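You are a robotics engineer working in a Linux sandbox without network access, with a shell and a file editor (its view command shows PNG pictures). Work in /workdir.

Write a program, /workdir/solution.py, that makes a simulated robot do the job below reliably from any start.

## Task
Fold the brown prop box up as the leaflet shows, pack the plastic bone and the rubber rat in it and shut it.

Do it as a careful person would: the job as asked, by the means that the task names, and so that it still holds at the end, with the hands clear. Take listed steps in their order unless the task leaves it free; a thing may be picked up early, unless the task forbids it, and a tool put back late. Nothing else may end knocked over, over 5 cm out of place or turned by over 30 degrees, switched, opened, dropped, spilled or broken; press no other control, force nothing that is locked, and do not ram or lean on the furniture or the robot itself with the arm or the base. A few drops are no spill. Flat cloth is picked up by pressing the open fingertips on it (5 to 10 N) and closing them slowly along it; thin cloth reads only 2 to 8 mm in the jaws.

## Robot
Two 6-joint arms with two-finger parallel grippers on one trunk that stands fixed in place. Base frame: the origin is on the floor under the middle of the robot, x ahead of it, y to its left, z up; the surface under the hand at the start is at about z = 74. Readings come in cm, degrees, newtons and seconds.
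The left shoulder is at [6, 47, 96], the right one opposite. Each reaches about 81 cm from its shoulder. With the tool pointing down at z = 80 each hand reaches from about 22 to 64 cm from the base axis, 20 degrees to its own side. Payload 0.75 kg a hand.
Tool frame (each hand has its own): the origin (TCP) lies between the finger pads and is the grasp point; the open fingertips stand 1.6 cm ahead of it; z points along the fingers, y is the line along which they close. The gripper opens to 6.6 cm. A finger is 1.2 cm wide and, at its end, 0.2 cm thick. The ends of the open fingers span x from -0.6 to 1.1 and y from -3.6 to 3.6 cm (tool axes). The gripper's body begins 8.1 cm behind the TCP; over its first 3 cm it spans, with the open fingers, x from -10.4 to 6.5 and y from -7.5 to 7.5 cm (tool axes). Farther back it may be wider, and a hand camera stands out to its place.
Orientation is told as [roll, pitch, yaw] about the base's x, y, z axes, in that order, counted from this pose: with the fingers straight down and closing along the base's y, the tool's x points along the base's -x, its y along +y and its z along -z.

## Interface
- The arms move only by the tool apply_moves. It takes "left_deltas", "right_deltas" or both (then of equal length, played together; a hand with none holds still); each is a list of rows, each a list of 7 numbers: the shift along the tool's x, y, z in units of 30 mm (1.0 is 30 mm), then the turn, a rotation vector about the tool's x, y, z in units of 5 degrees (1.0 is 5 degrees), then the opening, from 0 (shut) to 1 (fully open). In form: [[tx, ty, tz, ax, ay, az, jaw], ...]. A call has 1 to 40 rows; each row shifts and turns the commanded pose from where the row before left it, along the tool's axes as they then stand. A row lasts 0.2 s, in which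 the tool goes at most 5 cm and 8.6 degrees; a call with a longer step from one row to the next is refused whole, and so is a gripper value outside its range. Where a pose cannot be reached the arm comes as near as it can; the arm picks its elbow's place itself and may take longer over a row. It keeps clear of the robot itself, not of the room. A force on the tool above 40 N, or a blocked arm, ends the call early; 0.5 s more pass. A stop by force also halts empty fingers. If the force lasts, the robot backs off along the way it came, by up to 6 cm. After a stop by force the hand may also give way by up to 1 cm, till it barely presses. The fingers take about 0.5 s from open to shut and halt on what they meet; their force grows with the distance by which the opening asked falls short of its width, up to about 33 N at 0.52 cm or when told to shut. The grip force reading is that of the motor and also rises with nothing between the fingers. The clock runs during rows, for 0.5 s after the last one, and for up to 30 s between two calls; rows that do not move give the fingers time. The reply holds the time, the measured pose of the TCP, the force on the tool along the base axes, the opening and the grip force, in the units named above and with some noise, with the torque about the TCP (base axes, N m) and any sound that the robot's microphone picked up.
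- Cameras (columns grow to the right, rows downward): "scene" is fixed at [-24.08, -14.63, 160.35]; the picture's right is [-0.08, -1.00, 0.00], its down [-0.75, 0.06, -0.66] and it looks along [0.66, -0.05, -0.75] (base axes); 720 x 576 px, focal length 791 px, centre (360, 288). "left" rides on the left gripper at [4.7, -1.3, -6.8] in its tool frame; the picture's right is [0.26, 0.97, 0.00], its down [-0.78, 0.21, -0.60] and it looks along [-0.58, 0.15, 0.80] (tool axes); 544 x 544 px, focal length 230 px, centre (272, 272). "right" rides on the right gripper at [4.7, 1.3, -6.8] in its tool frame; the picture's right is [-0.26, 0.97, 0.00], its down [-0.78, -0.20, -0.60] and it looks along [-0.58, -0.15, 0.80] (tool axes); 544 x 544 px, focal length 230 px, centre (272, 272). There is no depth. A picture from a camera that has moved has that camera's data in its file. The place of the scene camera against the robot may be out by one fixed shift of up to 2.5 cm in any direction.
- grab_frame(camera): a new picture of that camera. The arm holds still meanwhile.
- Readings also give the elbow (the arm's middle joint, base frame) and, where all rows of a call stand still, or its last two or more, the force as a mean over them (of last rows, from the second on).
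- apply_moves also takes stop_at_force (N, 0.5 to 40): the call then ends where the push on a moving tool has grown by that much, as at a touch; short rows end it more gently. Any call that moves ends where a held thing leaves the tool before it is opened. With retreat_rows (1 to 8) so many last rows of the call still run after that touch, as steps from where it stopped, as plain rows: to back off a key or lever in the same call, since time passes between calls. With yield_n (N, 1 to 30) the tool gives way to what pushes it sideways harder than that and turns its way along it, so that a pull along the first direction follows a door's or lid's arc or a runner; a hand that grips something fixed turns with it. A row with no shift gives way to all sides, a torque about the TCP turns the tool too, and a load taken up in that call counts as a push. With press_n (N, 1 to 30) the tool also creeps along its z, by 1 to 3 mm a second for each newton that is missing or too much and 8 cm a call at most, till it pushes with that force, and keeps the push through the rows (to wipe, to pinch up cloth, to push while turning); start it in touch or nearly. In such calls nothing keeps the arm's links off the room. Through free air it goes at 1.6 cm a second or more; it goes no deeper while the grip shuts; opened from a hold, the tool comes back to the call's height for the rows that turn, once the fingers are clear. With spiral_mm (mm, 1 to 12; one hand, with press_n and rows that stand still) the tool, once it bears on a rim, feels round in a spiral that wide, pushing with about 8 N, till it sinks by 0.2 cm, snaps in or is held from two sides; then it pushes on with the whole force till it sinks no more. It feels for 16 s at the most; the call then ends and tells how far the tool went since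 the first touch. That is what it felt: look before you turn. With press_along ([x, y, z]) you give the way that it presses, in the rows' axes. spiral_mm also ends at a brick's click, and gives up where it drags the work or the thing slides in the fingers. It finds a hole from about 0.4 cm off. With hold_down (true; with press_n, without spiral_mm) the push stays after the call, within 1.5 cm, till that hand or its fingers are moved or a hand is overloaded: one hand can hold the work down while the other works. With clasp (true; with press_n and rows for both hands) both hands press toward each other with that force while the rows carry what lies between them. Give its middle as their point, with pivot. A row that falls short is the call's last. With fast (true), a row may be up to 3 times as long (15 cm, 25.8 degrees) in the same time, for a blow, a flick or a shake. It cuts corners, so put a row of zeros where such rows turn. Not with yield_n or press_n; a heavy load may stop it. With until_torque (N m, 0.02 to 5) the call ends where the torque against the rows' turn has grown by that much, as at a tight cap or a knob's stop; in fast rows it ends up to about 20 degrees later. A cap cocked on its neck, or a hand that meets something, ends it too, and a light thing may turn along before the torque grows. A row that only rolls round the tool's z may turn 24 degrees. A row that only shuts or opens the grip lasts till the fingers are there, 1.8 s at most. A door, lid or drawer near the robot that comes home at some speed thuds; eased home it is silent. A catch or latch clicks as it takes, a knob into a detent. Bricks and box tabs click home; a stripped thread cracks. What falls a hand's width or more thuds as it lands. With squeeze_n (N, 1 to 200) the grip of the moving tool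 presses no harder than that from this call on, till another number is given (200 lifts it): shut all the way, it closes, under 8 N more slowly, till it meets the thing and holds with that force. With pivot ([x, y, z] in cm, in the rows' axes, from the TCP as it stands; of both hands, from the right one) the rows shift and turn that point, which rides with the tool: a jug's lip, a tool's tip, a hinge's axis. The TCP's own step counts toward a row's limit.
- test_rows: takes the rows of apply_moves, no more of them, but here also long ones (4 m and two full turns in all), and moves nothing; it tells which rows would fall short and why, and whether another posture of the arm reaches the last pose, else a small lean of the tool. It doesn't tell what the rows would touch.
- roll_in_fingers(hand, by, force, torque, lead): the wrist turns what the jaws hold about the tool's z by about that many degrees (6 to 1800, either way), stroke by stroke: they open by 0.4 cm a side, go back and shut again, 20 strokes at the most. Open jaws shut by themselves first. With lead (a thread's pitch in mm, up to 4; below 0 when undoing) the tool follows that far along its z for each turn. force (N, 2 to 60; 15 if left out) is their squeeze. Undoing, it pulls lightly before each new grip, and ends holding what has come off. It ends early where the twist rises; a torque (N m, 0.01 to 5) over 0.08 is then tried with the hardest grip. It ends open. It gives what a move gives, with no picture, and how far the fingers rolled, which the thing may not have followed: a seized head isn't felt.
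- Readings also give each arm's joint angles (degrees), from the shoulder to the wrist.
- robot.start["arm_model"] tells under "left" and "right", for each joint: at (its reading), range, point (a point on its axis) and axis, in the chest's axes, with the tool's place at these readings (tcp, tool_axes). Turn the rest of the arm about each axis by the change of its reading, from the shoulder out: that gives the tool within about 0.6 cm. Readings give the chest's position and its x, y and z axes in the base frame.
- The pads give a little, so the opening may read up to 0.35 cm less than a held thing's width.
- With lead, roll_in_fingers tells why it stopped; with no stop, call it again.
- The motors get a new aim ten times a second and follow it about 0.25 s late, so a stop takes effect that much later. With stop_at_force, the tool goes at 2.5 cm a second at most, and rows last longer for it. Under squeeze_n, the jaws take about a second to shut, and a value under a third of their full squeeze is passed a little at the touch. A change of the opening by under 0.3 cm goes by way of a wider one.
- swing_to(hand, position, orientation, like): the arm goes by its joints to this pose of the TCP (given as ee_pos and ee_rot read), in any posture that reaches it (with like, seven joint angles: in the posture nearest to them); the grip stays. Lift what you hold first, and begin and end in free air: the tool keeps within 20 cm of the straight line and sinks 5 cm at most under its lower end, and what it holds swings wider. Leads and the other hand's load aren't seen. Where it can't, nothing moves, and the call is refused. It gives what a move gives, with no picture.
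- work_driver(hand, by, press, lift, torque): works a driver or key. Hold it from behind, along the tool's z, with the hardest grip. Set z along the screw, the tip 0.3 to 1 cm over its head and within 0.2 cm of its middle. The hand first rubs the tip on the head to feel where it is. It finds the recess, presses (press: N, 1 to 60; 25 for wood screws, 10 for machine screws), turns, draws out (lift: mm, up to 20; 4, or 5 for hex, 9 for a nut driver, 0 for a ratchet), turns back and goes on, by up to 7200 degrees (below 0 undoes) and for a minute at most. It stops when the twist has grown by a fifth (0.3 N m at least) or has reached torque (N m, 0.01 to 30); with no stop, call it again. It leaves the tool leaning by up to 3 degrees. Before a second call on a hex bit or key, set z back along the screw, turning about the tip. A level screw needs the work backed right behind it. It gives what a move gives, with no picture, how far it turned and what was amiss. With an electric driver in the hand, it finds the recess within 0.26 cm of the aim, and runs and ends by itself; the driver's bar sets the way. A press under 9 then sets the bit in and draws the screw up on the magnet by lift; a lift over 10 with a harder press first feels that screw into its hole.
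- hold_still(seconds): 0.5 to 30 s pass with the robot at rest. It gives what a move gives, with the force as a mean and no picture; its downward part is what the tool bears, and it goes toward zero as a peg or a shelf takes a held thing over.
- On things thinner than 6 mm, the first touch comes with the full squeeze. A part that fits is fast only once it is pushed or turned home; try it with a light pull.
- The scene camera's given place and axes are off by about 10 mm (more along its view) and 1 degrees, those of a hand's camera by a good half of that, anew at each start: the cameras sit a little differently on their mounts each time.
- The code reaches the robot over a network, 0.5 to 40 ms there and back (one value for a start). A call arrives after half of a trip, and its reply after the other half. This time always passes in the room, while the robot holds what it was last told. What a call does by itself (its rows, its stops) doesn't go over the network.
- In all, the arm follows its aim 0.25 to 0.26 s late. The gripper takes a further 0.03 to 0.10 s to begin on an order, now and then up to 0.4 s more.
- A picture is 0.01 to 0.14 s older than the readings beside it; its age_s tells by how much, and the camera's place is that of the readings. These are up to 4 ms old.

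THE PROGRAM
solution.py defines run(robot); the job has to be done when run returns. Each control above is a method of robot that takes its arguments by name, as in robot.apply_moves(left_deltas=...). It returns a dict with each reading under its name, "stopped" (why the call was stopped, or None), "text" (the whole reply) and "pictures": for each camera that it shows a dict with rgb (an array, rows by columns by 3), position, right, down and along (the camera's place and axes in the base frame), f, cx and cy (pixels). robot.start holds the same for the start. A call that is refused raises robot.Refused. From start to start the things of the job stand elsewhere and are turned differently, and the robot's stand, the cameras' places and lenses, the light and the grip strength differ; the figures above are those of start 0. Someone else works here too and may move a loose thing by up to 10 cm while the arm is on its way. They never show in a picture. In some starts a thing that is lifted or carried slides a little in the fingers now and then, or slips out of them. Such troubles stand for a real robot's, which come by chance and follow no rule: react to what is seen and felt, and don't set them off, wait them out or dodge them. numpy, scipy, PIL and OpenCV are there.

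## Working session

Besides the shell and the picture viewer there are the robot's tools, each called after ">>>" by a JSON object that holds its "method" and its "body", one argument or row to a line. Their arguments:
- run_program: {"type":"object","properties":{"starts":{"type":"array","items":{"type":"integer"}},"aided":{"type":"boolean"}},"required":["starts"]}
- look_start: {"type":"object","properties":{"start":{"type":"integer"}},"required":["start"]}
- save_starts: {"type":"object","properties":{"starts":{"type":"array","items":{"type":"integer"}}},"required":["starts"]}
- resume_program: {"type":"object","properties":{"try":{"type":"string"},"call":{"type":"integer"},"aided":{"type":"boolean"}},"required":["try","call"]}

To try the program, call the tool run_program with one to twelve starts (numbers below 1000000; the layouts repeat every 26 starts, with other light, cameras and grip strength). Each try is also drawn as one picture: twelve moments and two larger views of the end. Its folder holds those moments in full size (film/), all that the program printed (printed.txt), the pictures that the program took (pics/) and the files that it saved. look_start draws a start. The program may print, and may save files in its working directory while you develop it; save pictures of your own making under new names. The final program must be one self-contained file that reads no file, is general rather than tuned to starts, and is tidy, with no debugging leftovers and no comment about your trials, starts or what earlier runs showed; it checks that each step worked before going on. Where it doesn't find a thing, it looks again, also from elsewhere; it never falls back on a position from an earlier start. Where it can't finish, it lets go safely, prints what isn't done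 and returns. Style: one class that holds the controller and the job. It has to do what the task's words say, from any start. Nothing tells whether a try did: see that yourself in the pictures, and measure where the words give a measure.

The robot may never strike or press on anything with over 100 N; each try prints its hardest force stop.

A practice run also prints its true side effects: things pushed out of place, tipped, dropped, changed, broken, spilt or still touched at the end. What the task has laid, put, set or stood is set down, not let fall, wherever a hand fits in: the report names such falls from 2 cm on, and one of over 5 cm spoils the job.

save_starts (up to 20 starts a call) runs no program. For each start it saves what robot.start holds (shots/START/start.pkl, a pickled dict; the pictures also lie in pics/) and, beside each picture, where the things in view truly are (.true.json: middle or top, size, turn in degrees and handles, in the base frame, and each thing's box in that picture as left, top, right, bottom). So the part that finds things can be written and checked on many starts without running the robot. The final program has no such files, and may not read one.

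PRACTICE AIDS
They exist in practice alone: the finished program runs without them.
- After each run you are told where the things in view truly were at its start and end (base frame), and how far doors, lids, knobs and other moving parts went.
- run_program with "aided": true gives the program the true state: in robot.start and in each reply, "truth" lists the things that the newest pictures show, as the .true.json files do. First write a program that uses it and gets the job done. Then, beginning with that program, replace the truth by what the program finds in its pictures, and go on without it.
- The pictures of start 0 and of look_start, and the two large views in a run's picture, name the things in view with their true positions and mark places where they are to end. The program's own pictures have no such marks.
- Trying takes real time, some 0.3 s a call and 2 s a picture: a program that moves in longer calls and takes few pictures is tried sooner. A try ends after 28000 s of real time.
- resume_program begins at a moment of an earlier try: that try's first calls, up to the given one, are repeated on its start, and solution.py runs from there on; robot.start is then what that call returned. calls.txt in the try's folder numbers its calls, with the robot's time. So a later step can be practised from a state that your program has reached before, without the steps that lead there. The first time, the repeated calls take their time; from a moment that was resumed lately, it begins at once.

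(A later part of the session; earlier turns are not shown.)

```bash
cd /workdir; awk '/== 16 /{f=1} f' runs/082_start117/log.txt | cut -c1-170 | head -120; awk '/== 12 /{f=1} /== 14 /{f=0} f' runs/082_start117/log.txt | cut -c1-170
```

```text
#500 == 16 shutting the lid t=1280 real=1775
#503   look r ok 112:0.86 (35,-9,13) 
#505   look l ok 238:0.91 (35,-9,13) 
#506     l (-5.1,9.6,5.4) e(-0.1,0.0,0.2) r(-0.2,-0.3,0.0) j1.1 w1.1 F(-4,9,7) 
#507     l (-5.0,8.6,5.1) e(0.0,0.2,0.0) r(0.0,0.2,0.0) j1.1 w1.1 F(-1,12,6) 
#508     l (-5.0,8.5,4.6) e(0.0,0.0,-0.2) r(0.6,-0.4,0.1) j0.7 w1.2 F(-2,-2,19) 
#510   look r ok 115:0.88 (35,-9,13) 
#512     r (2.8,-26.3,5.7) e(0.3,-0.1,0.1) r(-0.1,-1.1,-0.8) j0.0 w0.0 F(4,-4,4) 
#513     r (2.5,-6.8,19.2) e(0.0,0.2,-0.2) r(-0.8,-0.6,0.3) j0.0 w0.0 F(0,-3,-8) 
#514     r (2.5,-1.8,15.7) e(0.0,0.1,-0.4) r(-1.0,-0.4,-0.1) j0.0 w0.0 F(-13,-6,4) 
#515     r (2.4,1.6,16.0) e(-0.1,0.0,-0.7) r(-1.4,0.0,0.0) j6.6 w6.6 F(-1,-3,-9) 
#516     r (2.3,3.6,13.0) e(-0.2,-0.3,-0.8) r(-1.7,0.2,-0.1) j6.6 w6.6 F(-14,-13,-1) 
#517     r (2.5,2.9,9.1) e(0.0,-0.2,-0.4) r(-1.1,-0.2,-0.2) j6.6 w6.6 F(-14,-9,3) 
#518     r (2.5,3.5,6.9) e(0.0,-0.3,-0.4) r(-1.3,0.5,-0.1) j6.6 w6.6 F(-12,-9,3) 
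#519     r (2.5,3.7,5.6) e(0.0,-0.6,-0.6) r(-1.8,0.6,-0.4) j6.6 w6.6 F(-18,-18,5) 
#520     l (-4.9,15.7,10.3) e(0.1,0.2,-0.2) r(0.6,-0.1,0.2) j1.1 w1.1 F(2,-9,-7) 
#521     r (2.7,4.4,6.3) e(0.2,-0.7,-0.1) r(-1.6,-0.2,0.1) j6.6 w6.6 F(11,13,1) 
#522     r (3.6,5.6,8.5) e(1.1,0.0,2.9) r(0.9,-2.9,-0.1) j6.6 w6.6 F(6,5,29) 
#524     r (2.3,5.1,19.7) e(-0.2,0.1,-0.3) r(-0.4,-0.3,-0.1) j6.6 w6.6 F(-2,0,-10) 
#527   look r ok 101:0.89 (36,-7,13) l=79~1
#527   look r ok 110:0.96 (36,-8,13) bw=95~1 l=70~2 lf=79~1
#527   look r ok 111:0.97 (36,-8,13) bw=95~1 l=70~2 lf=79~1
#527   look r BAD 39:0.38 25:0.22 (35,-9,13) bw=25~10 l=20~12 lf=60~35
#529   ! stopped in row 8 (right): F at 40 N  (3.4,6.2,8.9)
#530   ! stopped in row 3 (right): F at 44 N  (3.4,6.3,8.9)
#531     r (3.5,6.2,8.9) e(1.0,0.6,3.3) r(2.3,-2.8,0.3) j6.6 w6.5 F(1,1,37) 
#533     r (2.4,4.8,20.2) e(-0.1,-0.2,0.2) r(-0.3,-0.1,-0.1) j6.6 w6.6 F(-2,-1,-9) 
#535   look r ok 103:0.91 (36,-6,13) l=79~1
#535   look r ok 104:0.93 (36,-7,13) bw=94~1 l=71~2 lf=79~1
#535   look r ok 104:0.93 (36,-7,13) bw=94~1 l=71~2 lf=79~1
#535   look r BAD 41:0.37 53:0.48 (36,-7,13) bw=25~10 l=20~12 lf=60~35
#537   look r ok 122:0.97 (36,-6,13) 
#539   look l ok 159:0.91 (36,-6,14) 
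#540     l (-5.1,9.6,5.2) e(-0.1,0.0,0.0) r(-0.1,0.2,-0.4) j1.1 w1.1 F(-3,10,5) 
#541     l (-5.0,8.3,5.2) e(0.0,0.0,0.0) r(0.4,0.0,0.2) j1.1 w1.1 F(-3,12,6) 
#542     l (-4.9,8.6,4.6) e(0.1,0.2,-0.2) r(0.3,0.2,0.2) j0.7 w1.2 F(-1,0,22) 
#544   look r ok 127:0.85 (36,-6,14) 
#546     r (2.4,-5.0,18.4) e(-0.1,0.4,0.1) r(0.0,0.1,0.6) j0.0 w0.0 F(-14,-4,2) 
#547     r (2.3,0.1,16.7) e(-0.2,0.5,-0.1) r(-0.1,0.0,0.3) j0.0 w0.0 F(-12,-6,4) 
#548     r (2.3,0.2,15.0) e(-0.2,0.5,0.0) r(-0.1,0.3,0.3) j0.0 w0.0 F(-13,-6,3) 
#549     r (2.3,1.0,15.9) e(-0.2,0.2,0.1) r(-0.1,-0.4,0.6) j6.6 w6.6 F(0,-2,-9) 
#550     r (2.4,3.1,13.2) e(-0.1,0.2,0.1) r(0.0,-0.2,0.2) j6.6 w6.6 F(-17,-13,-2) 
#551     r (2.9,2.5,9.6) e(0.4,-0.5,0.2) r(-0.4,-0.3,-0.2) j6.6 w6.6 F(-13,-13,0) 
#552     r (3.1,3.4,9.5) e(0.6,-0.4,2.1) r(0.0,-1.1,0.7) j6.6 w6.4 F(-23,-24,17) 
#553   ! stopped in row 2 (right): F at 40 N  (3.2,3.4,9.5)
#555   ! stopped in row 4 (right): F at 40 N  (3.3,4.0,9.6)
#557   ! stopped in row 4 (right): F at 40 N  (3.4,4.2,9.7)
#558     r (3.6,4.0,9.7) e(1.1,-0.3,3.5) r(1.8,-2.1,0.0) j6.6 w6.6 F(12,12,3) 
#559     l (-4.9,15.7,10.5) e(0.1,0.2,-0.1) r(0.5,0.2,0.4) j1.1 w1.1 F(5,-11,-9) 
#560     r (3.4,6.3,9.4) e(0.9,1.2,3.0) r(3.2,-2.6,-0.5) j6.6 w6.6 F(15,18,31) 
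#561   ! stopped in row 10 (right): F at 41 N  (3.5,5.1,8.4)
#562   ! stopped in row 3 (right): F at 40 N  (3.6,5.2,8.4)
#563   ! stopped in row 3 (right): F at 40 N  (3.7,5.3,8.4)
#563     r (3.7,5.3,8.4) e(1.2,-0.3,2.8) r(1.1,-2.2,-0.2) j6.6 w6.6 F(6,5,4) 
#565     r (2.5,5.1,20.4) e(0.0,0.1,0.4) r(0.1,0.0,-0.1) j6.6 w6.6 F(-2,-1,-10) 
#568   look r ok 103:0.87 (37,-4,22) l=80~1
#568   look r ok 111:0.93 (37,-4,22) bw=94~1 l=72~2 lf=79~1
#568   look r ok 111:0.93 (37,-5,22) bw=95~1 l=72~2 lf=79~1
#568   look r BAD 51:0.50 14:0.10 (36,-6,14) bw=25~10 l=20~12 lf=60~35
#570   ! stopped in row 7 (right): F at 45 N  (3.3,6.2,8.9)
#571     r (3.3,6.1,8.8) e(0.8,0.5,3.2) r(1.5,-2.5,-0.1) j6.6 w6.5 F(4,3,38) 
#573     r (2.5,4.9,20.5) e(0.0,-0.1,0.5) r(0.1,-0.5,0.1) j6.6 w6.6 F(-4,-2,-9) 
#575   look r ok 99:0.90 (37,-3,23) l=80~1
#575   look r ok 102:0.94 (38,-4,23) bw=94~1 l=72~2 lf=78~1
#575   look r ok 102:0.94 (38,-4,23) bw=94~1 l=72~2 lf=79~1
#575   look r BAD 52:0.49 53:0.49 (37,-4,22) bw=25~10 l=20~12 lf=60~35
#577   look r ok 120:0.97 (37,-3,23) 
#579   look l ok 157:0.90 (37,-3,23) 
#580     l (-4.7,9.4,5.3) e(0.3,-0.2,0.1) r(-0.2,-0.1,0.4) j1.1 w1.6 F(0,10,7) 
#581     l (-4.8,8.3,5.2) e(0.2,0.0,0.1) r(-0.2,0.0,0.1) j1.1 w1.1 F(0,13,5) 
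#582     l (-4.8,8.8,4.7) e(0.2,0.3,-0.1) r(0.9,0.0,0.5) j0.7 w1.1 F(-1,-4,19) 
#584   look r ok 118:0.74 167:0.85 (37,-3,24) ls=83~1 rs=92~1 lfe=89~5 rfe=90~5 lbe=90~6 rbe=90~6 fw=89~5 wt=92~5 iw=87~5 bw=80~1 l=80~1 llw=97~6 rlw=104~6 lf=88~5
#586     r (2.3,-5.7,18.2) e(-0.2,0.2,0.0) r(0.0,0.1,0.5) j0.0 w0.0 F(-16,-3,3) 
#587     r (2.3,0.1,16.5) e(-0.2,0.5,-0.3) r(-0.2,0.0,0.5) j0.0 w0.0 F(-17,-5,3) 
#588     r (2.3,0.2,15.1) e(-0.2,0.4,0.1) r(-0.2,-0.2,0.8) j0.0 w0.0 F(-3,-2,-9) 
#589     r (2.2,1.1,15.7) e(-0.3,0.4,-0.1) r(-0.5,-0.1,0.5) j6.6 w6.6 F(-1,-2,-9) 
#590     r (2.4,3.1,13.0) e(-0.1,0.2,-0.1) r(-0.3,-0.2,0.2) j6.6 w6.6 F(-20,-12,-2) 
#591     r (2.8,2.3,9.4) e(0.3,-0.7,0.0) r(-0.8,-0.3,-0.4) j6.6 w6.6 F(-21,-15,-1) 
#592   ! stopped in row 7 (right): F at 40 N  (3.2,3.1,9.4)
#593   ! stopped in row 2 (left): the held thing left the tool (-4.4,8.7,4.8)
#594     r (3.3,3.1,9.4) e(0.8,-0.7,2.0) r(0.1,-1.5,0.0) j6.6 w6.4 F(-9,-9,25) 
#595   ! stopped in row 2 (right): F at 40 N  (3.5,3.2,9.4)
#597   ! stopped in row 4 (right): F at 40 N  (3.6,3.3,9.5)
#599   ! stopped in row 4 (right): F at 40 N  (3.6,3.4,9.6)
#600     r (3.6,3.4,9.6) e(1.1,-1.0,3.4) r(0.8,-2.1,-0.1) j6.6 w6.6 F(9,7,4) 
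#601     l (-5.0,15.6,10.3) e(0.0,0.1,-0.3) r(0.5,-0.1,-0.3) j1.1 w1.1 F(1,-12,-11) 
#602   ! stopped in row 5 (right): F at 40 N  (3.6,5.8,9.5)
#603     r (3.7,4.8,9.4) e(1.2,-0.4,2.9) r(1.6,-2.6,-0.9) j6.6 w6.5 F(11,4,30) 
#604   ! stopped in row 2 (right): F at 40 N  (3.8,4.5,9.3)
#605     r (3.5,5.2,8.3) e(1.0,-0.4,2.7) r(1.3,-2.8,0.2) j6.6 w6.6 F(2,-1,14) 
#607     r (2.3,4.8,20.4) e(-0.2,-0.2,0.4) r(0.8,-0.2,0.0) j6.6 w6.6 F(-2,-2,-9) 
#610   look r ok 105:0.78 103:0.77 (37,-1,29) lfe=87~2 rfe=90~5 fw=87~1 wt=92~5 iw=87~5 l=77~1 llw=97~6 rlw=104~6
#610   look r ok 107:0.86 (37,-1,29) lfe=89~5 rfe=90~5 fw=88~3 wt=92~5 iw=87~5 bw=93~1 l=71~2 llw=97~6 rlw=104~6 lf=81~1
#610   look r ok 110:0.88 (37,-1,30) lfe=89~5 rfe=90~5 fw=89~5 wt=92~5 iw=87~5 bw=94~1 l=71~2 llw=97~6 rlw=104~6 lf=81~1
#610   look r BAD 55:0.49 21:0.13 (37,-3,24) lfe=89~5 rfe=90~5 fw=89~5 wt=92~5 iw=87~5 bw=25~10 l=20~12 llw=97~6 rlw=104~6 lf=60~35
#612   ! stopped in row 7 (right): F at 44 N  (3.3,6.2,8.9)
#613   ! stopped in row 4 (right): F at 40 N  (3.3,6.2,8.9)
#614   ! stopped in row 3 (right): F at 40 N  (3.3,6.2,8.9)
#614     r (3.3,6.2,8.9) e(0.8,0.6,3.3) r(1.8,-2.9,0.5) j6.6 w6.6 F(-2,0,2) 
#616     r (2.3,4.9,20.4) e(-0.2,-0.1,0.4) r(-0.1,-0.5,0.0) j6.6 w6.6 F(-2,0,-9) 
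#618   look r ok 101:0.81 102:0.82 (38,0,30) rfe=88~3 wt=91~5 iw=87~5 l=78~1 llw=97~6 rlw=104~6
#618   look r ok 103:0.91 (37,0,30) rfe=90~5 wt=92~5 iw=87~5 bw=92~1 l=72~2 llw=97~6 rlw=104~6 lf=81~1
#618   look r ok 102:0.91 (37,0,30) rfe=90~5 wt=92~5 iw=87~5 bw=92~1 l=71~2 llw=97~6 rlw=104~6 lf=81~1
#618   look r BAD 41:0.38 52:0.49 (37,-1,29) rfe=90~5 wt=92~5 iw=87~5 bw=25~10 l=20~12 llw=97~6 rlw=104~6 lf=60~35
#618 == SETBACK shutting the lid the lid does not stay shut 
#621   look r ok 178:0.93 (37,0,30) wt=92~5 iw=87~5 llw=97~6 rlw=104~6
#621 == 16 shutting the lid t=1639 real=2294
#621  drag (37,0,30) -> (36,-8,6)
#623   look r ok 74:0.70 93:0.86 (37,0,30) ls=88~2 rs=93~3 lfe=88~5 rfe=89~6 lbe=86~2 rbe=90~6 fw=88~5 wt=92~7 iw=87~7 bw=83~1 l=79~4 llw=97~8 rlw=104~8 lf=87~5
#624     r (0.3,-20.7,6.5) e(0.3,0.3,0.3) r(0.0,-0.6,0.4) j6.6 w6.6 F(5,1,6) 
#625     r (0.3,-20.8,1.3) e(0.3,0.2,0.1) r(0.1,-0.1,0.2) j6.6 w6.6 F(6,1,5) 
#626     r (0.0,-20.9,-0.1) e(0.0,0.1,-0.3) r(0.1,0.0,0.2) j6.6 w6.6 F(6,2,15) 
#627     r (-13.7,-25.4,-0.1) e(0.1,0.0,-0.3) r(0.3,-0.4,0.5) j6.6 w6.6 F(17,-3,-4) 
#628     r (-0.1,-20.7,7.2) e(-0.1,0.3,0.0) r(0.4,0.2,0.1) j6.6 w6.6 F(-2,-1,-10) 
#630   look r BAD 7:0.08 22:0.40 (36,-8,6) ls=88~2 rs=93~3 lfe=88~5 rfe=89~6 lbe=86~2 rbe=90~6 fw=88~5 wt=92~7 iw=87~7 bw=83~1 l=79~4 llw=97~8 rlw=104~8 lf=87~5
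#632   look r ok 25:0.18 159:0.93 (41,-2,30) ls=90~1 rs=91~1 lfe=88~5 rfe=89~6 lbe=85~2 rbe=84~2 fw=88~5 wt=92~7 iw=87~7 bw=84~1 l=82~1 llw=97~8 rlw=104~8 lf=87~5
#634   look r BAD 0:0.00 30:0.88 (41,-2,30) ls=90~1 rs=91~1 lfe=88~5 rfe=89~6 lbe=85~2 rbe=84~2 fw=88~5 wt=92~7 iw=87~7 bw=84~1 l=82~1 llw=97~8 rlw=104~8 lf=87~5
#634  drag (41,-2,30) -> (42,-12,6)
#636   look r ok 0:0.00 53:0.90 (38,0,30) ls=91~2 rs=91~5 lfe=88~7 rfe=89~8 lbe=85~5 rbe=84~3 fw=88~7 wt=92~9 iw=87~9 bw=86~2 l=82~2 llw=97~10 rlw=104~9 lf=87~7
#637     r (0.1,-20.8,6.4) e(0.1,0.2,0.2) r(0.1,-0.3,-0.2) j6.6 w6.6 F(25,4,-4) 
#435 == 12 creasing the lid flap t=1135 real=1567
#437   look r ok 99:1.00 (35,-10,14) 
#438     r (0.4,-31.4,1.3) e(0.1,0.0,0.3) r(0.8,-0.6,-0.2) j6.6 w6.6 F(3,0,6) 
#439     r (0.2,-31.4,0.0) e(0.1,0.1,-0.1) r(0.2,-0.6,-0.3) j6.6 w6.6 F(6,1,28) 
#440     r (0.1,-31.0,0.1) e(0.0,0.1,-0.2) r(1.0,-0.7,0.0) j3.9 w5.4 F(14,-7,10) 
#441     r (0.0,-29.9,1.8) e(-0.1,0.1,-0.1) r(1.3,0.2,-0.2) j3.4 w4.7 F(-12,-12,29) 
#443     r (0.1,-31.4,7.0) e(0.0,0.0,0.0) r(0.5,-0.5,0.3) j6.5 w6.6 F(-2,1,-10) 
#443  stroke -0 sq0 (-1,0) 12 -1 peak 56 
#445   look r ok 80:0.89 (35,-9,13) lf=23~2
#447   look r ok 104:0.88 (35,-9,13) 
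#448     r (0.2,-31.2,1.1) e(-0.1,0.1,-0.1) r(0.1,-0.1,0.1) j6.5 w6.6 F(2,1,5) 
#449     r (0.0,-31.3,0.0) e(0.0,0.0,-0.2) r(0.5,-0.2,-0.1) j6.5 w6.6 F(8,1,27) 
#450     r (-0.1,-30.5,0.3) e(-0.1,0.3,-0.1) r(0.6,-0.4,-0.2) j3.7 w5.0 F(3,-5,7) 
#451     r (-0.1,-29.0,1.0) e(-0.1,0.5,-0.5) r(1.4,0.4,0.1) j2.6 w2.5 F(-11,-8,25) 
#453     r (-0.1,-30.9,7.1) e(-0.1,0.2,0.1) r(0.2,0.2,0.3) j6.0 w6.0 F(-1,0,-10) 
#453  stroke 24 sq0 (-1,0) 12 -1 peak 81 
#455   look r ok 64:0.83 (35,-8,13) lf=59~1
#455 == 13 raising the back wall t=1187 real=1640
#457   look r ok 88:0.92 (35,-8,13) 
#459     l (-1.0,2.4,1.2) e(0.0,0.2,0.0) r(0.1,-0.1,-0.2) j0.0 w0.0 F(-1,-4,5) 
#460     l (-0.9,2.2,0.2) e(0.1,0.0,0.0) r(0.2,0.2,0.4) j0.0 w0.0 F(-2,12,18) 
#462   look r ok 118:0.89 (35,-8,13) 
#463     r (0.2,-32.0,4.1) e(0.2,0.1,0.0) r(0.2,-0.4,0.0) j3.5 w4.3 F(2,-2,5) 
#464     r (0.1,-30.7,1.4) e(0.1,-0.1,-0.1) r(-0.2,-0.4,0.1) j0.0 w0.2 F(-2,-2,4) 
#465     r (-0.1,-29.7,7.3) e(-0.1,-0.2,0.0) r(0.0,0.0,-0.2) j0.0 w0.2 F(11,6,-12) 
#466     r (-0.2,-26.5,13.4) e(-0.2,-0.3,-0.1) r(-0.7,0.4,-0.2) j0.0 w0.2 F(-1,3,-14) 
#467     r (-0.1,-17.6,20.5) e(-0.1,-0.1,0.0) r(-1.6,-0.2,-0.2) j0.0 w0.2 F(-16,-11,-7) 
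#468     r (-0.2,-12.1,22.1) e(-0.2,0.0,0.0) r(-1.9,-0.2,-0.3) j0.0 w0.2 F(-14,-17,-6) 
#470     r (-0.3,-24.4,19.8) e(-0.3,0.2,-0.1) r(-0.6,0.4,0.4) j3.5 w3.5 F(-1,-1,-10) 
#471     l (-1.0,2.4,10.4) e(0.0,0.0,0.2) r(0.1,0.1,-0.1) j0.0 w0.0 F(2,-1,-8) 
#473   look r ok 104:0.76 109:0.80 (35,-8,13) ls=89~0 rs=89~1 lfe=89~2 rfe=90~2 lbe=81~1 rbe=82~1 fw=89~1 wt=91~2 iw=87~2 bw=28~2 l=0~2 llw=95~1 rlw=101~1 lf=59~1
#691 == 12 creasing the lid flap t=1825 real=2543
#693   look r BAD 0:0.00 24:0.21 (38,0,30) ls=91~1 rs=90~1 lfe=88~28 rfe=89~29 lbe=85~1 rbe=85~1 fw=88~28 wt=91~29 iw=87~29 bw=85~0 l=82~1 llw=97~29 rlw=102~28 lf=48~1
#695   look r ok 187:0.92 (38,0,30) lfe=88~28 rfe=89~29 fw=88~28 wt=91~29 iw=87~29 llw=97~29 rlw=102~28
#697   look r BAD 0:0.00 14:0.17 (38,0,30) ls=90~1 rs=90~1 lfe=88~28 rfe=89~29 lbe=85~1 rbe=85~1 fw=88~28 wt=91~29 iw=87~29 bw=85~0 l=82~0 llw=97~29 rlw=102~28 lf=47~1
#698     r (0.4,-30.1,1.2) e(0.1,0.4,0.0) r(0.3,-0.1,0.0) j6.1 w6.2 F(5,-1,5) 
#699     r (-0.2,-30.4,-0.2) e(-0.1,0.1,-0.4) r(0.2,0.3,0.5) j6.1 w6.2 F(5,-1,23) 
#700     r (-0.2,-29.3,0.0) e(-0.2,0.7,-0.4) r(1.1,0.2,-1.2) j3.3 w3.8 F(17,-7,6) 
#701     r (-0.2,-28.2,0.3) e(-0.2,0.8,-0.6) r(0.8,0.2,-1.1) j1.9 w1.8 F(-10,-4,18) 
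#702     r (-0.2,-28.3,0.3) e(-0.2,0.2,-0.4) r(0.6,0.3,-1.5) j2.0 w1.9 F(-10,-2,22) 
#704     r (-0.1,-30.6,6.9) e(-0.1,-0.1,-0.1) r(0.6,0.2,-0.2) j6.2 w6.2 F(-2,1,-10) 
#704  stroke 47 sq0 (1,0) 12 1 peak 114 
#706   look r BAD 0:0.00 0:0.00 (38,0,30) ls=90~1 rs=90~1 lfe=88~28 rfe=89~29 lbe=85~1 rbe=85~1 fw=88~28 wt=91~29 iw=87~29 bw=85~1 l=82~1 llw=97~29 rlw=102~28 lf=58~9
#708   look r ok 170:0.91 (38,0,30) lfe=88~28 rfe=89~29 fw=88~28 wt=91~29 iw=87~29 llw=97~29 rlw=102~28 lf=58~9
#710   look r BAD 0:0.00 20:0.24 (38,0,30) ls=90~1 rs=90~0 lfe=88~28 rfe=89~29 lbe=86~1 rbe=85~1 fw=88~28 wt=91~29 iw=87~29 bw=83~1 l=82~0 llw=97~29 rlw=102~28 lf=58~9
#710 == 16 shutting the lid t=1885 real=2608
#710  drag (38,0,30) -> (36,-8,6)
#711     r (-0.1,-20.8,6.3) e(-0.1,0.2,0.1) r(-0.3,0.0,-0.2) j6.6 w6.6 F(-22,-3,1) 
#712     r (0.1,-20.9,1.3) e(0.1,0.1,0.1) r(-0.1,0.0,0.0) j6.6 w6.6 F(4,1,5) 
#713     r (-0.1,-21.0,-0.1) e(-0.1,0.0,-0.3) r(0.0,0.2,0.0) j6.6 w6.6 F(-8,-1,16) 
#714     r (-13.7,-25.5,-0.1) e(0.3,-0.1,-0.3) r(0.0,0.0,-0.3) j6.6 w6.6 F(16,-4,-3) 
#715     r (0.0,-20.8,7.0) e(0.0,0.2,-0.2) r(0.0,0.2,0.2) j6.6 w6.6 F(-2,-1,-11) 
#717   look r BAD 5:0.04 17:0.35 (36,-8,6) ls=90~1 rs=90~0 lfe=88~28 rfe=89~29 lbe=86~2 rbe=85~2 fw=88~28 wt=91~29 iw=87~29 bw=83~1 l=82~1 llw=97~29 rlw=102~28 lf=58~9
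#719   look r ok 164:0.94 (41,-2,30) lfe=88~28 rfe=89~29 fw=88~28 wt=91~29 iw=87~29 llw=97~29 rlw=102~28 lf=58~9
#721   look r ok 0:0.00 35:0.90 (39,1,30) ls=91~5 rs=91~5 lfe=88~29 rfe=89~29 lbe=84~3 rbe=84~3 fw=88~29 wt=91~29 iw=87~29 bw=87~1 l=82~5 llw=97~30 rlw=102~29 lf=58~10
#721  drag (39,1,30) -> (36,-8,6)
#722     r (0.1,-20.9,6.1) e(0.1,0.1,-0.1) r(-0.1,-0.1,-0.1) j6.6 w6.6 F(7,1,6) 
#723     r (0.1,-21.0,1.2) e(0.1,0.0,0.0) r(0.0,-0.1,0.2) j6.6 w6.6 F(6,2,5) 
#724     r (-0.2,-21.0,-0.1) e(-0.2,0.0,-0.3) r(0.0,0.3,-0.1) j6.6 w6.6 F(-10,0,16) 
#725     r (-15.5,-25.5,-0.1) e(0.2,-0.1,-0.3) r(0.3,-0.2,1.2) j6.6 w6.6 F(17,-4,-3) 
#726     r (0.0,-20.9,7.1) e(0.0,0.1,-0.1) r(0.1,0.2,0.5) j6.6 w6.6 F(-3,-1,-10) 
#728   look r BAD 8:0.14 19:0.29 (36,-8,6) ls=91~5 rs=91~5 lfe=88~29 rfe=89~29 lbe=84~3 rbe=84~3 fw=88~29 wt=91~29 iw=87~29 bw=87~2 l=82~5 llw=97~30 rlw=102~29 lf=58~10
#730   look r ok 153:0.92 (41,-2,30) ls=90~1 rs=91~1 lfe=88~29 rfe=89~29 fw=88~29 wt=91~29 iw=87~29 l=80~1 llw=97~30 rlw=102~29 lf=58~10
#732   look r ok 0:0.00 52:0.96 (38,0,30) ls=90~2 rs=90~5 lfe=88~29 rfe=89~29 lbe=89~5 rbe=83~2 fw=88~29 wt=91~30 iw=87~30 bw=86~1 l=81~2 llw=97~30 rlw=102~29 lf=58~12
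#732  drag (38,0,30) -> (36,-8,6)
#733     r (0.0,-20.9,6.0) e(0.0,0.1,-0.2) r(-0.3,-0.2,0.1) j6.6 w6.6 F(6,2,6) 
#734     r (-0.1,-20.9,1.2) e(-0.1,0.1,0.0) r(0.2,0.1,0.4) j6.6 w6.6 F(4,1,5) 
#735     r (-0.2,-21.0,-0.1) e(-0.2,0.0,-0.3) r(0.0,0.7,0.4) j6.6 w6.6 F(-18,-3,19) 
#736     r (-13.6,-25.6,-0.1) e(0.4,-0.2,-0.3) r(-0.1,-0.4,0.7) j6.6 w6.6 F(11,-4,-2) 
#737     r (-0.1,-20.9,7.0) e(-0.1,0.1,-0.2) r(-0.1,0.3,0.4) j6.6 w6.6 F(-2,-3,-10) 
#739   look r BAD 7:0.06 20:0.30 (36,-8,6) ls=90~2 rs=90~5 lfe=88~29 rfe=89~29 lbe=89~6 rbe=83~2 fw=88~29 wt=91~30 iw=87~30 bw=86~2 l=81~2 llw=97~30 rlw=102~29 lf=58~12
#741   look r ok 159:0.95 (41,-2,30) rs=91~1 lfe=88~29 rfe=89~29 lbe=89~6 fw=88~29 wt=91~30 iw=87~30 llw=98~30 rlw=102~29 lf=58~12
#743   look r ok 0:0.00 63:1.00 (38,0,30) ls=91~2 rs=90~5 lfe=88~30 rfe=89~30 lbe=85~1 rbe=85~2 fw=88~29 wt=91~30 iw=87~30 bw=86~1 l=81~2 llw=98~31 rlw=102~30 lf=58~13
#743  drag (38,0,30) -> (36,-8,6)
#744     r (0.0,-20.9,5.9) e(0.0,0.1,-0.3) r(-0.2,0.1,0.3) j6.6 w6.6 F(6,1,6) 
#745     r (0.0,-20.9,1.0) e(0.0,0.1,-0.2) r(0.2,0.5,0.2) j6.6 w6.6 F(1,0,6) 
#746     r (-0.1,-21.0,-0.1) e(-0.1,0.0,-0.3) r(0.0,0.1,0.1) j6.6 w6.6 F(15,1,17) 
#747     r (-14.1,-25.4,-0.1) e(-0.1,0.1,-0.3) r(0.2,0.5,-0.1) j6.6 w6.6 F(16,-3,-5) 
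#748     r (-0.1,-20.8,7.1) e(-0.1,0.2,-0.1) r(0.0,0.3,0.2) j6.6 w6.6 F(-1,-1,-11) 
#750   look r BAD 9:0.07 20:0.29 (36,-8,6) ls=91~2 rs=90~5 lfe=88~30 rfe=89~30 lbe=85~2 rbe=85~2 fw=88~29 wt=91~30 iw=87~30 bw=86~2 l=81~2 llw=98~31 rlw=102~30 lf=58~13
#752   look r ok 160:0.94 (41,-2,30) rs=91~1 lfe=88~30 rfe=89~30 fw=88~29 wt=91~30 iw=87~30 llw=98~31 rlw=102~30 lf=58~13
#754   look r BAD 0:0.00 42:0.69 (41,-2,30) ls=90~1 rs=91~1 lfe=88~30 rfe=89~30 lbe=85~1 rbe=84~1 fw=88~29 wt=91~30 iw=87~30 bw=87~1 l=80~1 llw=98~31 rlw=102~30 lf=58~13
#754  drag (41,-2,30) -> (42,-12,6)
#756   look r BAD 0:0.00 34:0.87 (41,-2,30) ls=90~1 rs=91~1 lfe=88~30 rfe=89~30 lbe=85~1 rbe=84~1 fw=88~29 wt=91~30 iw=87~30 bw=87~1 l=80~1 llw=98~31 rlw=102~30 lf=58~13
#758   look r ok 16:0.11 135:0.82 (37,0,30) ls=88~1 rs=92~1 lfe=88~31 rfe=89~31 lbe=85~2 rbe=86~2 fw=88~31 wt=91~32 iw=87~32 bw=78~1 l=87~1 llw=98~32 rlw=103~31 lf=58~16
#760   look r ok 55:0.71 70:0.89 (38,0,30) ls=91~1 rs=93~5 lfe=88~32 rfe=89~32 lbe=81~2 rbe=85~3 fw=88~32 wt=91~32 iw=87~32 bw=84~1 l=83~2 llw=98~33 rlw=103~32 lf=58~17
#761     r (0.0,-20.9,6.3) e(0.0,0.1,0.1) r(-0.1,-0.1,0.1) j6.6 w6.6 F(6,1,6) 
#762     r (0.1,-21.1,1.2) e(0.1,-0.1,0.0) r(-0.1,0.0,0.0) j6.6 w6.6 F(2,1,6) 
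#763     r (-0.2,-21.1,-0.1) e(-0.2,-0.1,-0.3) r(-0.1,0.3,0.0) j6.6 w6.6 F(-1,0,16) 
#764     r (-10.6,-31.6,-0.1) e(0.3,0.3,-0.3) r(0.5,-0.5,0.8) j6.6 w6.6 F(19,-3,-1) 
#765     r (-0.3,-20.9,7.0) e(-0.3,0.1,-0.2) r(0.3,0.4,0.2) j6.6 w6.6 F(-3,-2,-10) 
#767   look r BAD 0:0.00 0:0.00 (42,-12,6) ls=91~1 rs=93~5 lfe=88~32 rfe=89~32 lbe=81~2 rbe=85~3 fw=88~32 wt=91~32 iw=87~32 bw=84~2 l=83~2 llw=98~33 rlw=103~32 lf=58~17
#769   look r ok 12:0.07 196:0.88 (43,0,30) ls=88~2 rs=93~1 lfe=88~33 rfe=89~33 lbe=82~2 rbe=85~2 fw=86~31 wt=91~34 iw=87~34 bw=83~2 l=83~1 llw=98~34 rlw=102~33 lf=58~20
#771   look r BAD 1:0.01 28:0.67 (43,0,30) ls=88~2 rs=93~1 lfe=88~33 rfe=89~33 lbe=82~2 rbe=85~2 fw=86~31 wt=91~34 iw=87~34 bw=83~2 l=83~1 llw=98~34 rlw=102~33 lf=58~20
#773   look r ok 14:0.09 106:0.93 (37,0,31) ls=90~1 rs=93~5 lfe=88~34 rfe=89~34 lbe=84~2 rbe=85~5 fw=86~31 wt=91~34 iw=87~34 bw=77~1 l=87~1 llw=98~34 rlw=102~34 lf=58~20
#773 == SETBACK shutting the lid there is no room to fold the lid 
#774 == END t=2068 real=2843 False ['rubber rat', 'plastic bone']
```

```bash
cd /workdir; awk '/== 7 /{f=1} f' runs/082_start119/log.txt | cut -c1-170 | head -130
```

```text
#180 == 7 turning the right back ear in t=497 real=709
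#182   look r ok 118:0.98 (34,-25,-7) 
#183     r (-6.4,-9.4,1.1) e(0.3,0.1,-0.2) r(0.0,-0.3,0.5) j6.6 w6.6 F(-7,-5,5) 
#184     r (-6.6,-9.6,0.4) e(0.1,-0.1,0.0) r(0.1,-0.1,0.0) j6.6 w6.5 F(-1,0,16) 
#185     r (-3.5,-9.8,0.2) e(0.0,-0.1,0.0) r(-0.3,-0.1,0.0) j1.1 w0.9 F(-7,-10,16) 
#187     r (-5.2,-11.4,8.2) e(0.1,-0.1,0.0) r(-0.1,-0.4,0.0) j5.6 w5.6 F(-1,-1,-9) 
#189   look r ok 131:0.94 (35,-24,-7) rbe=36~1
#191   look r ok 155:0.93 (35,-24,-7) 
#192     r (-7.6,-6.9,1.5) e(0.1,0.2,0.0) r(0.2,0.2,0.2) j6.6 w6.6 F(-7,-7,7) 
#193     r (-7.7,-6.9,0.6) e(0.0,0.1,-0.1) r(0.3,-0.1,0.5) j6.6 w6.6 F(-2,-2,15) 
#194     r (-5.5,-4.1,0.4) e(0.3,0.2,0.0) r(0.8,-0.8,-0.5) j0.3 w0.5 F(8,11,0) 
#196     r (-4.8,-7.4,8.7) e(0.2,0.1,0.2) r(0.0,0.0,-0.4) j6.6 w6.4 F(-1,0,-9) 
#198   look r ok 144:0.94 (34,-23,-2) rbe=81~1
#198 == 8 creasing the top of the front wall t=551 real=780
#200   look r ok 113:0.96 (34,-23,-2) 
#201     r (0.4,16.4,1.0) e(0.1,-0.2,0.0) r(-0.6,0.0,-0.1) j6.6 w6.4 F(-7,-10,5) 
#202     r (0.4,16.3,-0.1) e(0.2,0.0,-0.1) r(0.2,-0.4,0.5) j6.6 w6.5 F(-5,-8,26) 
#203     r (0.4,15.6,0.1) e(0.2,-0.3,-0.2) r(-0.7,-0.9,0.1) j3.9 w5.5 F(9,19,12) 
#204     r (-0.1,14.5,1.0) e(-0.2,-0.9,-0.5) r(-2.0,0.4,-0.4) j4.0 w3.8 F(0,4,18) 
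#205     r (0.4,16.4,7.0) e(0.3,0.1,0.0) r(-0.5,-0.4,-0.2) j6.6 w6.6 F(-11,-16,1) 
#205  stroke 0 sq9 (-1,0) 12 -1 peak None 
#207   look r ok 104:0.93 (35,-24,1) 
#208     r (0.3,16.6,1.0) e(0.1,0.0,0.0) r(-0.5,-0.4,0.2) j6.6 w6.6 F(3,3,5) 
#209     r (0.2,16.3,-0.1) e(0.1,-0.1,-0.1) r(0.4,-0.4,0.7) j6.6 w6.5 F(1,2,26) 
#210     r (0.1,15.4,0.1) e(0.0,-0.5,-0.2) r(-0.8,-0.6,0.1) j3.9 w5.6 F(10,18,12) 
#211     r (0.1,14.8,1.3) e(0.0,-0.6,-0.3) r(-1.3,-0.9,0.4) j4.1 w4.4 F(6,11,11) 
#213     r (0.2,16.0,7.1) e(0.1,-0.4,0.1) r(-0.2,-0.6,0.0) j6.6 w6.6 F(-11,-14,1) 
#213  stroke 0 sq0 (-1,0) 12 -1 peak 33 
#215   look r ok 99:0.91 (35,-26,3) 
#215  carry plastic bone 1.9 right (58,-44,420) (0.2,0.2,-1.0)
#217   sight plastic bone True (36.0,7.7,162.0) 
#217  carry plastic bone 2.5 right (58,-44,420) (0.3,0.2,-0.9)
#219     r (1.4,33.0,4.0) e(0.1,0.0,-0.4) r(-0.6,-0.2,0.0) j6.6 w6.6 F(3,5,4) 
#220     r (2.4,33.4,1.3) e(0.3,-0.1,0.2) r(-0.2,-0.4,0.1) j6.6 w6.6 F(-10,-18,5) 
#221     r (2.1,33.3,0.7) e(-0.1,-0.2,0.0) r(-0.3,0.0,-0.4) j0.0 w1.5 F(-3,-8,5) 
#222     r (2.0,33.6,8.7) e(-0.1,0.1,0.4) r(0.0,-0.1,0.1) j0.0 w1.5 F(0,-2,-9) 
#223     r (21.6,-18.8,8.3) e(-0.3,0.3,0.0) r(1.0,-0.1,0.2) j0.0 w1.5 F(-19,4,0) 
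#224     r (21.8,-18.6,1.0) e(0.0,0.5,0.1) r(0.9,0.0,-0.2) j0.0 w1.5 F(4,-2,4) 
#225     r (21.7,-18.9,11.2) e(-0.1,0.2,0.3) r(1.0,-0.3,0.0) j6.6 w6.6 F(-2,2,-7) 
#227   sight plastic bone True (58.3,-43.4,60.0) 
#230   look l ok 92:0.98 (35,-26,3) 
#232   look l ok 174:1.00 (35,-26,3) 
#234   look l ok 144:0.97 (35,-26,3) 
#236   look l ok 262:0.99 (35,-26,3) 
#238   look l ok 207:0.98 (35,-26,3) 
#240   look l ok 120:1.00 (35,-26,3) 
#242   look l ok 89:0.96 (35,-26,3) 
#244   look l ok 190:0.98 (35,-26,3) 
#246     r (0.0,11.0,1.4) e(0.0,0.2,0.2) r(-0.1,0.1,0.1) j0.0 w0.0 F(-9,-6,7) 
#247     r (-0.1,11.0,0.2) e(-0.1,0.2,0.0) r(-0.4,-0.6,0.5) j0.0 w0.0 F(-9,-5,29) 
#249   look l ok 163:0.99 (35,-26,3) 
#250     l (-2.1,19.4,1.3) e(0.9,0.3,0.2) r(-0.1,-0.8,1.4) j2.5 w2.5 F(-5,15,14) 
#251     l (-2.4,16.2,3.1) e(0.6,0.0,0.2) r(-0.2,-0.5,0.9) j2.5 w2.6 F(2,2,-12) 
#252     l (-2.2,14.4,1.3) e(0.8,0.4,0.2) r(0.0,-0.5,0.9) j2.5 w2.5 F(-6,19,15) 
#253     l (-2.6,13.7,2.3) e(0.4,0.5,-1.2) r(1.2,0.0,0.4) j3.4 w3.6 F(8,-10,-18) 
#254   ! stopped in row 8 (left): F at 40 N  (-2.4,12.1,3.4)
#256     l (-2.3,12.0,3.4) e(0.7,0.9,-1.3) r(1.6,-0.3,0.6) j3.5 w3.8 F(1,15,-6) 
#258     l (-3.1,18.3,9.7) e(-0.1,-0.5,0.4) r(-0.5,-0.4,-0.1) j3.5 w3.5 F(0,-1,-8) 
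#259     r (-0.1,10.7,10.0) e(0.0,-0.1,-0.2) r(0.1,0.2,-0.1) j0.0 w0.0 F(-1,0,-9) 
#261   look l ok 126:0.95 (36,-26,5) wt=50~4 iw=15~4
#261 == 9 locking the front wall t=685 real=959
#261  drag (36,-26,5) -> (32,-12,6)
#264   look r ok 147:0.99 (36,-26,5) 
#265     r (8.5,-2.0,9.0) e(0.1,0.0,0.1) r(0.0,-0.4,-0.3) j4.0 w4.0 F(-11,-5,2) 
#266     r (8.5,-1.9,2.9) e(0.0,0.1,-0.1) r(0.1,0.1,0.2) j4.0 w4.0 F(3,1,6) 
#267     r (8.1,-2.0,3.2) e(-0.3,0.0,0.2) r(-0.1,0.3,0.0) j0.0 w0.2 F(8,3,0) 
#268     r (5.9,12.4,3.2) e(0.2,-0.2,0.1) r(0.1,0.1,-0.1) j0.0 w0.2 F(-14,-12,6) 
#269     r (8.5,-1.9,10.5) e(0.1,0.1,0.6) r(0.1,-0.4,-0.2) j4.0 w4.0 F(-2,-1,-7) 
#271   look r ok 150:1.00 (32,-12,7) iw=15~4
#274   look l ok 142:0.97 (32,-12,7) iw=14~4
#276     r (0.4,-5.0,1.2) e(0.4,0.0,0.0) r(-0.3,0.0,0.1) j0.0 w0.0 F(3,2,5) 
#277     r (0.2,-5.1,0.1) e(0.2,-0.1,-0.1) r(-0.2,-0.5,-0.1) j0.0 w0.0 F(5,2,30) 
#279   look l ok 85:0.99 (32,-12,7) 
#280     l (0.2,16.1,6.9) e(0.2,-0.2,0.4) r(-0.6,-0.5,0.1) j3.2 w3.2 F(-1,6,4) 
#281     l (0.0,14.7,2.8) e(0.0,-0.1,0.0) r(-0.1,0.0,0.0) j0.0 w0.2 F(-4,11,5) 
#282     l (0.0,12.1,6.3) e(0.0,-0.5,0.4) r(-0.8,-0.5,0.0) j0.0 w0.2 F(-7,27,0) 
#284     l (0.0,13.5,9.9) e(0.0,0.1,0.0) r(0.1,0.0,-0.1) j3.2 w3.2 F(-1,0,-8) 
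#286   look l ok 131:0.85 (32,-12,7) fw=22~1 iw=14~4
#287     l (0.0,15.1,1.1) e(0.0,0.1,-0.1) r(0.4,0.1,0.3) j0.0 w0.0 F(1,-2,6) 
#288     l (0.3,12.0,2.5) e(0.3,0.0,0.2) r(-0.3,-0.2,0.2) j0.0 w0.0 F(2,6,-10) 
#289     l (0.3,11.0,3.3) e(0.3,0.1,-0.1) r(-0.1,0.1,0.4) j0.0 w0.0 F(3,3,-13) 
#290     l (-0.2,9.3,4.0) e(-0.2,0.0,-0.2) r(0.3,0.1,0.2) j0.0 w0.0 F(-5,16,7) 
#292     l (0.1,15.5,5.1) e(0.1,0.2,-0.1) r(0.0,0.0,0.0) j4.3 w4.3 F(6,-10,-11) 
#293     l (-0.3,11.8,5.4) e(-0.3,-0.1,0.0) r(0.3,0.0,-0.1) j4.3 w4.3 F(-6,12,6) 
#294     l (-0.2,10.0,5.2) e(-0.2,-0.1,0.0) r(0.0,0.1,-0.3) j4.3 w4.3 F(-4,11,8) 
#295     l (-0.4,8.3,5.1) e(-0.4,-0.2,0.0) r(0.0,-0.1,-0.5) j4.1 w4.2 F(-4,12,8) 
#296     l (-0.4,7.6,4.7) e(-0.4,-0.2,0.1) r(-0.1,-0.2,0.0) j4.4 w4.5 F(-3,13,9) 
#297     l (-0.3,7.2,4.4) e(-0.3,-0.3,0.3) r(-0.2,0.1,0.0) j4.2 w4.4 F(-5,15,11) 
#298     l (-0.4,7.3,3.2) e(-0.4,0.1,-0.4) r(0.5,0.1,-0.3) j4.2 w4.5 F(-4,13,6) 
#299     l (-0.3,7.2,2.4) e(-0.3,0.1,-0.2) r(0.6,0.1,-0.3) j3.8 w3.8 F(-4,19,12) 
#300     l (-0.1,7.2,1.5) e(-0.1,0.1,0.0) r(0.3,0.1,-0.1) j3.4 w3.5 F(-8,24,10) 
#301   ! stopped in row 7 (left): the held thing left the tool (-0.2,7.2,0.4)
#303     l (-0.1,7.3,0.4) e(-0.1,0.1,0.2) r(-0.1,0.2,-0.1) j3.3 w3.4 F(-8,19,9) 
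#304     l (-0.1,7.6,0.3) e(-0.1,-0.1,0.1) r(-0.6,0.2,-0.2) j2.4 w2.8 F(6,-25,-11) 
#305     l (-0.2,7.7,0.3) e(-0.2,-0.3,0.1) r(-0.8,0.1,-0.2) j1.6 w2.6 F(1,-15,-11) 
#306   ! stopped in row 6 (left): F at 40 N  (-0.1,7.7,0.3)
#308   ! stopped in row 3 (left): F at 40 N  (-0.2,7.8,0.3)
#310     l (-0.2,7.9,0.3) e(-0.2,-0.4,0.2) r(-1.1,0.1,0.0) j0.8 w2.4 F(-5,11,0) 
#311     l (-0.2,7.9,0.3) e(-0.2,-0.5,0.2) r(-1.0,0.1,0.0) j0.0 w2.4 F(6,-23,-1) 
#312   ! stopped in row 5 (left): F at 40 N  (-0.3,7.9,0.4)
#314   ! stopped in row 4 (left): F at 40 N  (-0.4,7.9,0.4)
#316     l (-0.5,8.0,0.7) e(-0.5,-0.3,-0.2) r(-0.4,0.2,-0.1) j2.6 w2.6 F(0,-8,-18) 
#317     l (-0.4,8.0,0.8) e(-0.4,-0.3,-0.1) r(-0.4,0.4,-0.3) j2.6 w2.7 F(-9,22,-3) 
#318   ! stopped in row 2 (left): F at 40 N  (-0.5,8.1,0.8)
#320   ! stopped in row 7 (left): F at 40 N  (-0.5,8.2,0.7)
#322     l (-0.5,8.2,0.9) e(-0.5,-0.2,0.0) r(-0.2,0.3,-0.1) j0.0 w2.5 F(-4,-1,-5) 
#323     l (-0.5,8.2,0.4) e(-0.5,-0.1,-0.3) r(-0.1,0.4,-0.2) j0.0 w2.5 F(-10,20,13) 
#324     l (-0.5,8.3,0.5) e(-0.5,-0.1,-0.4) r(0.3,0.5,-0.4) j0.0 w2.4 F(1,-13,-17) 
#325     l (-0.4,8.3,0.4) e(-0.4,-0.1,-0.3) r(0.0,0.4,-0.3) j0.0 w2.3 F(-9,18,18) 
#326     l (-0.4,8.3,0.4) e(-0.4,-0.1,-0.3) r(0.0,0.4,-0.3) j0.0 w2.3 F(2,-8,28) 
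#327     l (-0.4,8.3,0.4) e(-0.4,-0.1,-0.3) r(0.0,0.5,-0.3) j0.0 w2.3 F(2,-13,10) 
#328     l (-0.4,8.3,0.4) e(-0.4,-0.1,-0.3) r(0.0,0.5,-0.2) j0.0 w2.3 F(-4,10,26) 
#329   ! stopped in row 15 (left): F at 40 N  (-0.4,8.4,0.7)
#331   ! stopped in row 3 (left): F at 40 N  (-0.6,8.6,0.7)
#333   ! stopped in row 3 (left): F at 40 N  (-0.7,8.7,0.7)
#334     l (-0.7,8.7,0.7) e(-0.7,0.4,-6.9) r(3.9,0.9,0.4) j2.6 w2.6 F(-3,7,-3) 
#335     r (0.0,-5.1,10.2) e(0.1,-0.3,0.0) r(-0.1,-0.1,-0.1) j0.0 w0.0 F(-2,-1,-9) 
#337   look l BAD 125:0.68 120:0.66 (32,-12,7) ls=90~3 rs=90~3 lfe=90~4 rfe=90~4 lbe=81~2 rbe=81~3 fw=89~12 wt=82~6 iw=97~12
#339   look l ok 133:0.72 133:0.72 (32,-12,7) ls=88~1 rs=87~1 lfe=90~4 rfe=90~4 lbe=81~2 rbe=80~2 fw=89~12 wt=82~6 iw=97~12
#341   look l ok 142:0.75 149:0.77 (32,-12,7) ls=87~1 rs=87~1 lfe=90~4 rfe=90~4 lbe=81~2 rbe=80~2 fw=88~3 wt=82~6 iw=97~12
#344   look r ok 170:0.82 168:0.77 (32,-12,7) ls=87~1 rs=87~1 lfe=90~4 rfe=90~4 lbe=80~1 rbe=79~1 fw=88~2 wt=82~6 iw=97~12
#345     r (0.1,7.7,5.9) e(0.1,-0.3,-0.4) r(-0.3,-0.2,0.0) j0.0 w2.1 F(-1,0,6) 
#346     r (0.1,8.0,5.6) e(0.1,0.0,0.3) r(-0.1,-0.2,0.1) j0.0 w0.0 F(2,1,16) 
#347     r (0.1,7.7,5.2) e(0.1,-0.2,-0.1) r(-0.3,0.1,0.1) j0.0 w0.0 F(0,-1,21) 
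#348     r (0.1,7.7,5.2) e(0.1,-0.3,-0.1) r(-0.4,0.1,0.2) j0.0 w0.0 F(5,4,30) 
#349     r (0.1,8.0,13.4) e(0.1,0.0,0.1) r(-0.2,0.0,0.0) j0.0 w0.0 F(0,-1,-9) 
#351   look r ok 159:0.81 159:0.76 (32,-12,7) ls=85~1 rs=87~1 lfe=90~4 rfe=90~4 lbe=80~1 rbe=79~1 fw=88~2 wt=82~5 iw=97~5
#354   look l ok 151:0.72 156:0.74 (32,-12,7) ls=86~1 rs=87~1 lfe=90~4 rfe=90~4 lbe=80~1 rbe=79~1 fw=88~2 wt=82~5 iw=96~5
#356     r (0.0,-5.0,1.3) e(0.0,0.0,0.1) r(0.0,-0.2,0.0) j0.0 w0.0 F(2,0,4) 
#357     r (-0.1,-5.1,0.1) e(-0.1,-0.1,-0.1) r(-0.3,-0.2,0.2) j0.0 w0.0 F(4,1,30) 
```

```bash
cd /workdir; cat raw.py | head -30; python3 raw.py 082_start117 503 510 527 535 544 568 && cp v/a.png v/a117.png; python3 raw.py 082_start118 624 632 635 638 641 644 && cp v/a.png v/a118.png;  python3 raw.py 082_start119 261 279 286 337 339 351 && cp v/a.png v/a119.png; ls runs/082_start117 | head -30; ls runs/082_start117/film
```

```text
import sys,pickle,cv2,numpy as np
ims=[]
for a in sys.argv[1:]:
    if '_' in a: run=a; continue
    d=pickle.load(open(f'runs/{run}/shot{int(a):03d}.pkl','rb')); im=cv2.imdecode(d['shot'][1]['rgb'],1)[...,::-1].copy()
    im=cv2.resize(im,(540,540)); cv2.putText(im,a,(5,20),0,.7,(255,0,0),2); ims.append(im)
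while len(ims)%3 and len(ims)>3: ims.append(0*ims[0])
cv2.imwrite('v/a.png',np.vstack([np.hstack(ims[i:i+3]) for i in range(0,len(ims),3)]))
calls.txt
film
film.png
log.txt
pics
printed.txt
shot007.pkl
shot009.pkl
shot011.pkl
shot013.pkl
shot015.pkl
shot017.pkl
shot019.pkl
shot021.pkl
shot023.pkl
shot025.pkl
shot027.pkl
shot029.pkl
shot031.pkl
shot034.pkl
shot042.pkl
shot044.pkl
shot052.pkl
shot054.pkl
shot063.pkl
shot065.pkl
shot072.pkl
shot074.pkl
shot083.pkl
shot085.pkl
00_0s.png
01_55s.png
02_121s.png
03_181s.png
04_291s.png
05_458s.png
06_726s.png
07_949s.png
08_1181s.png
09_1387s.png
10_1714s.png
11_2068s.png
```

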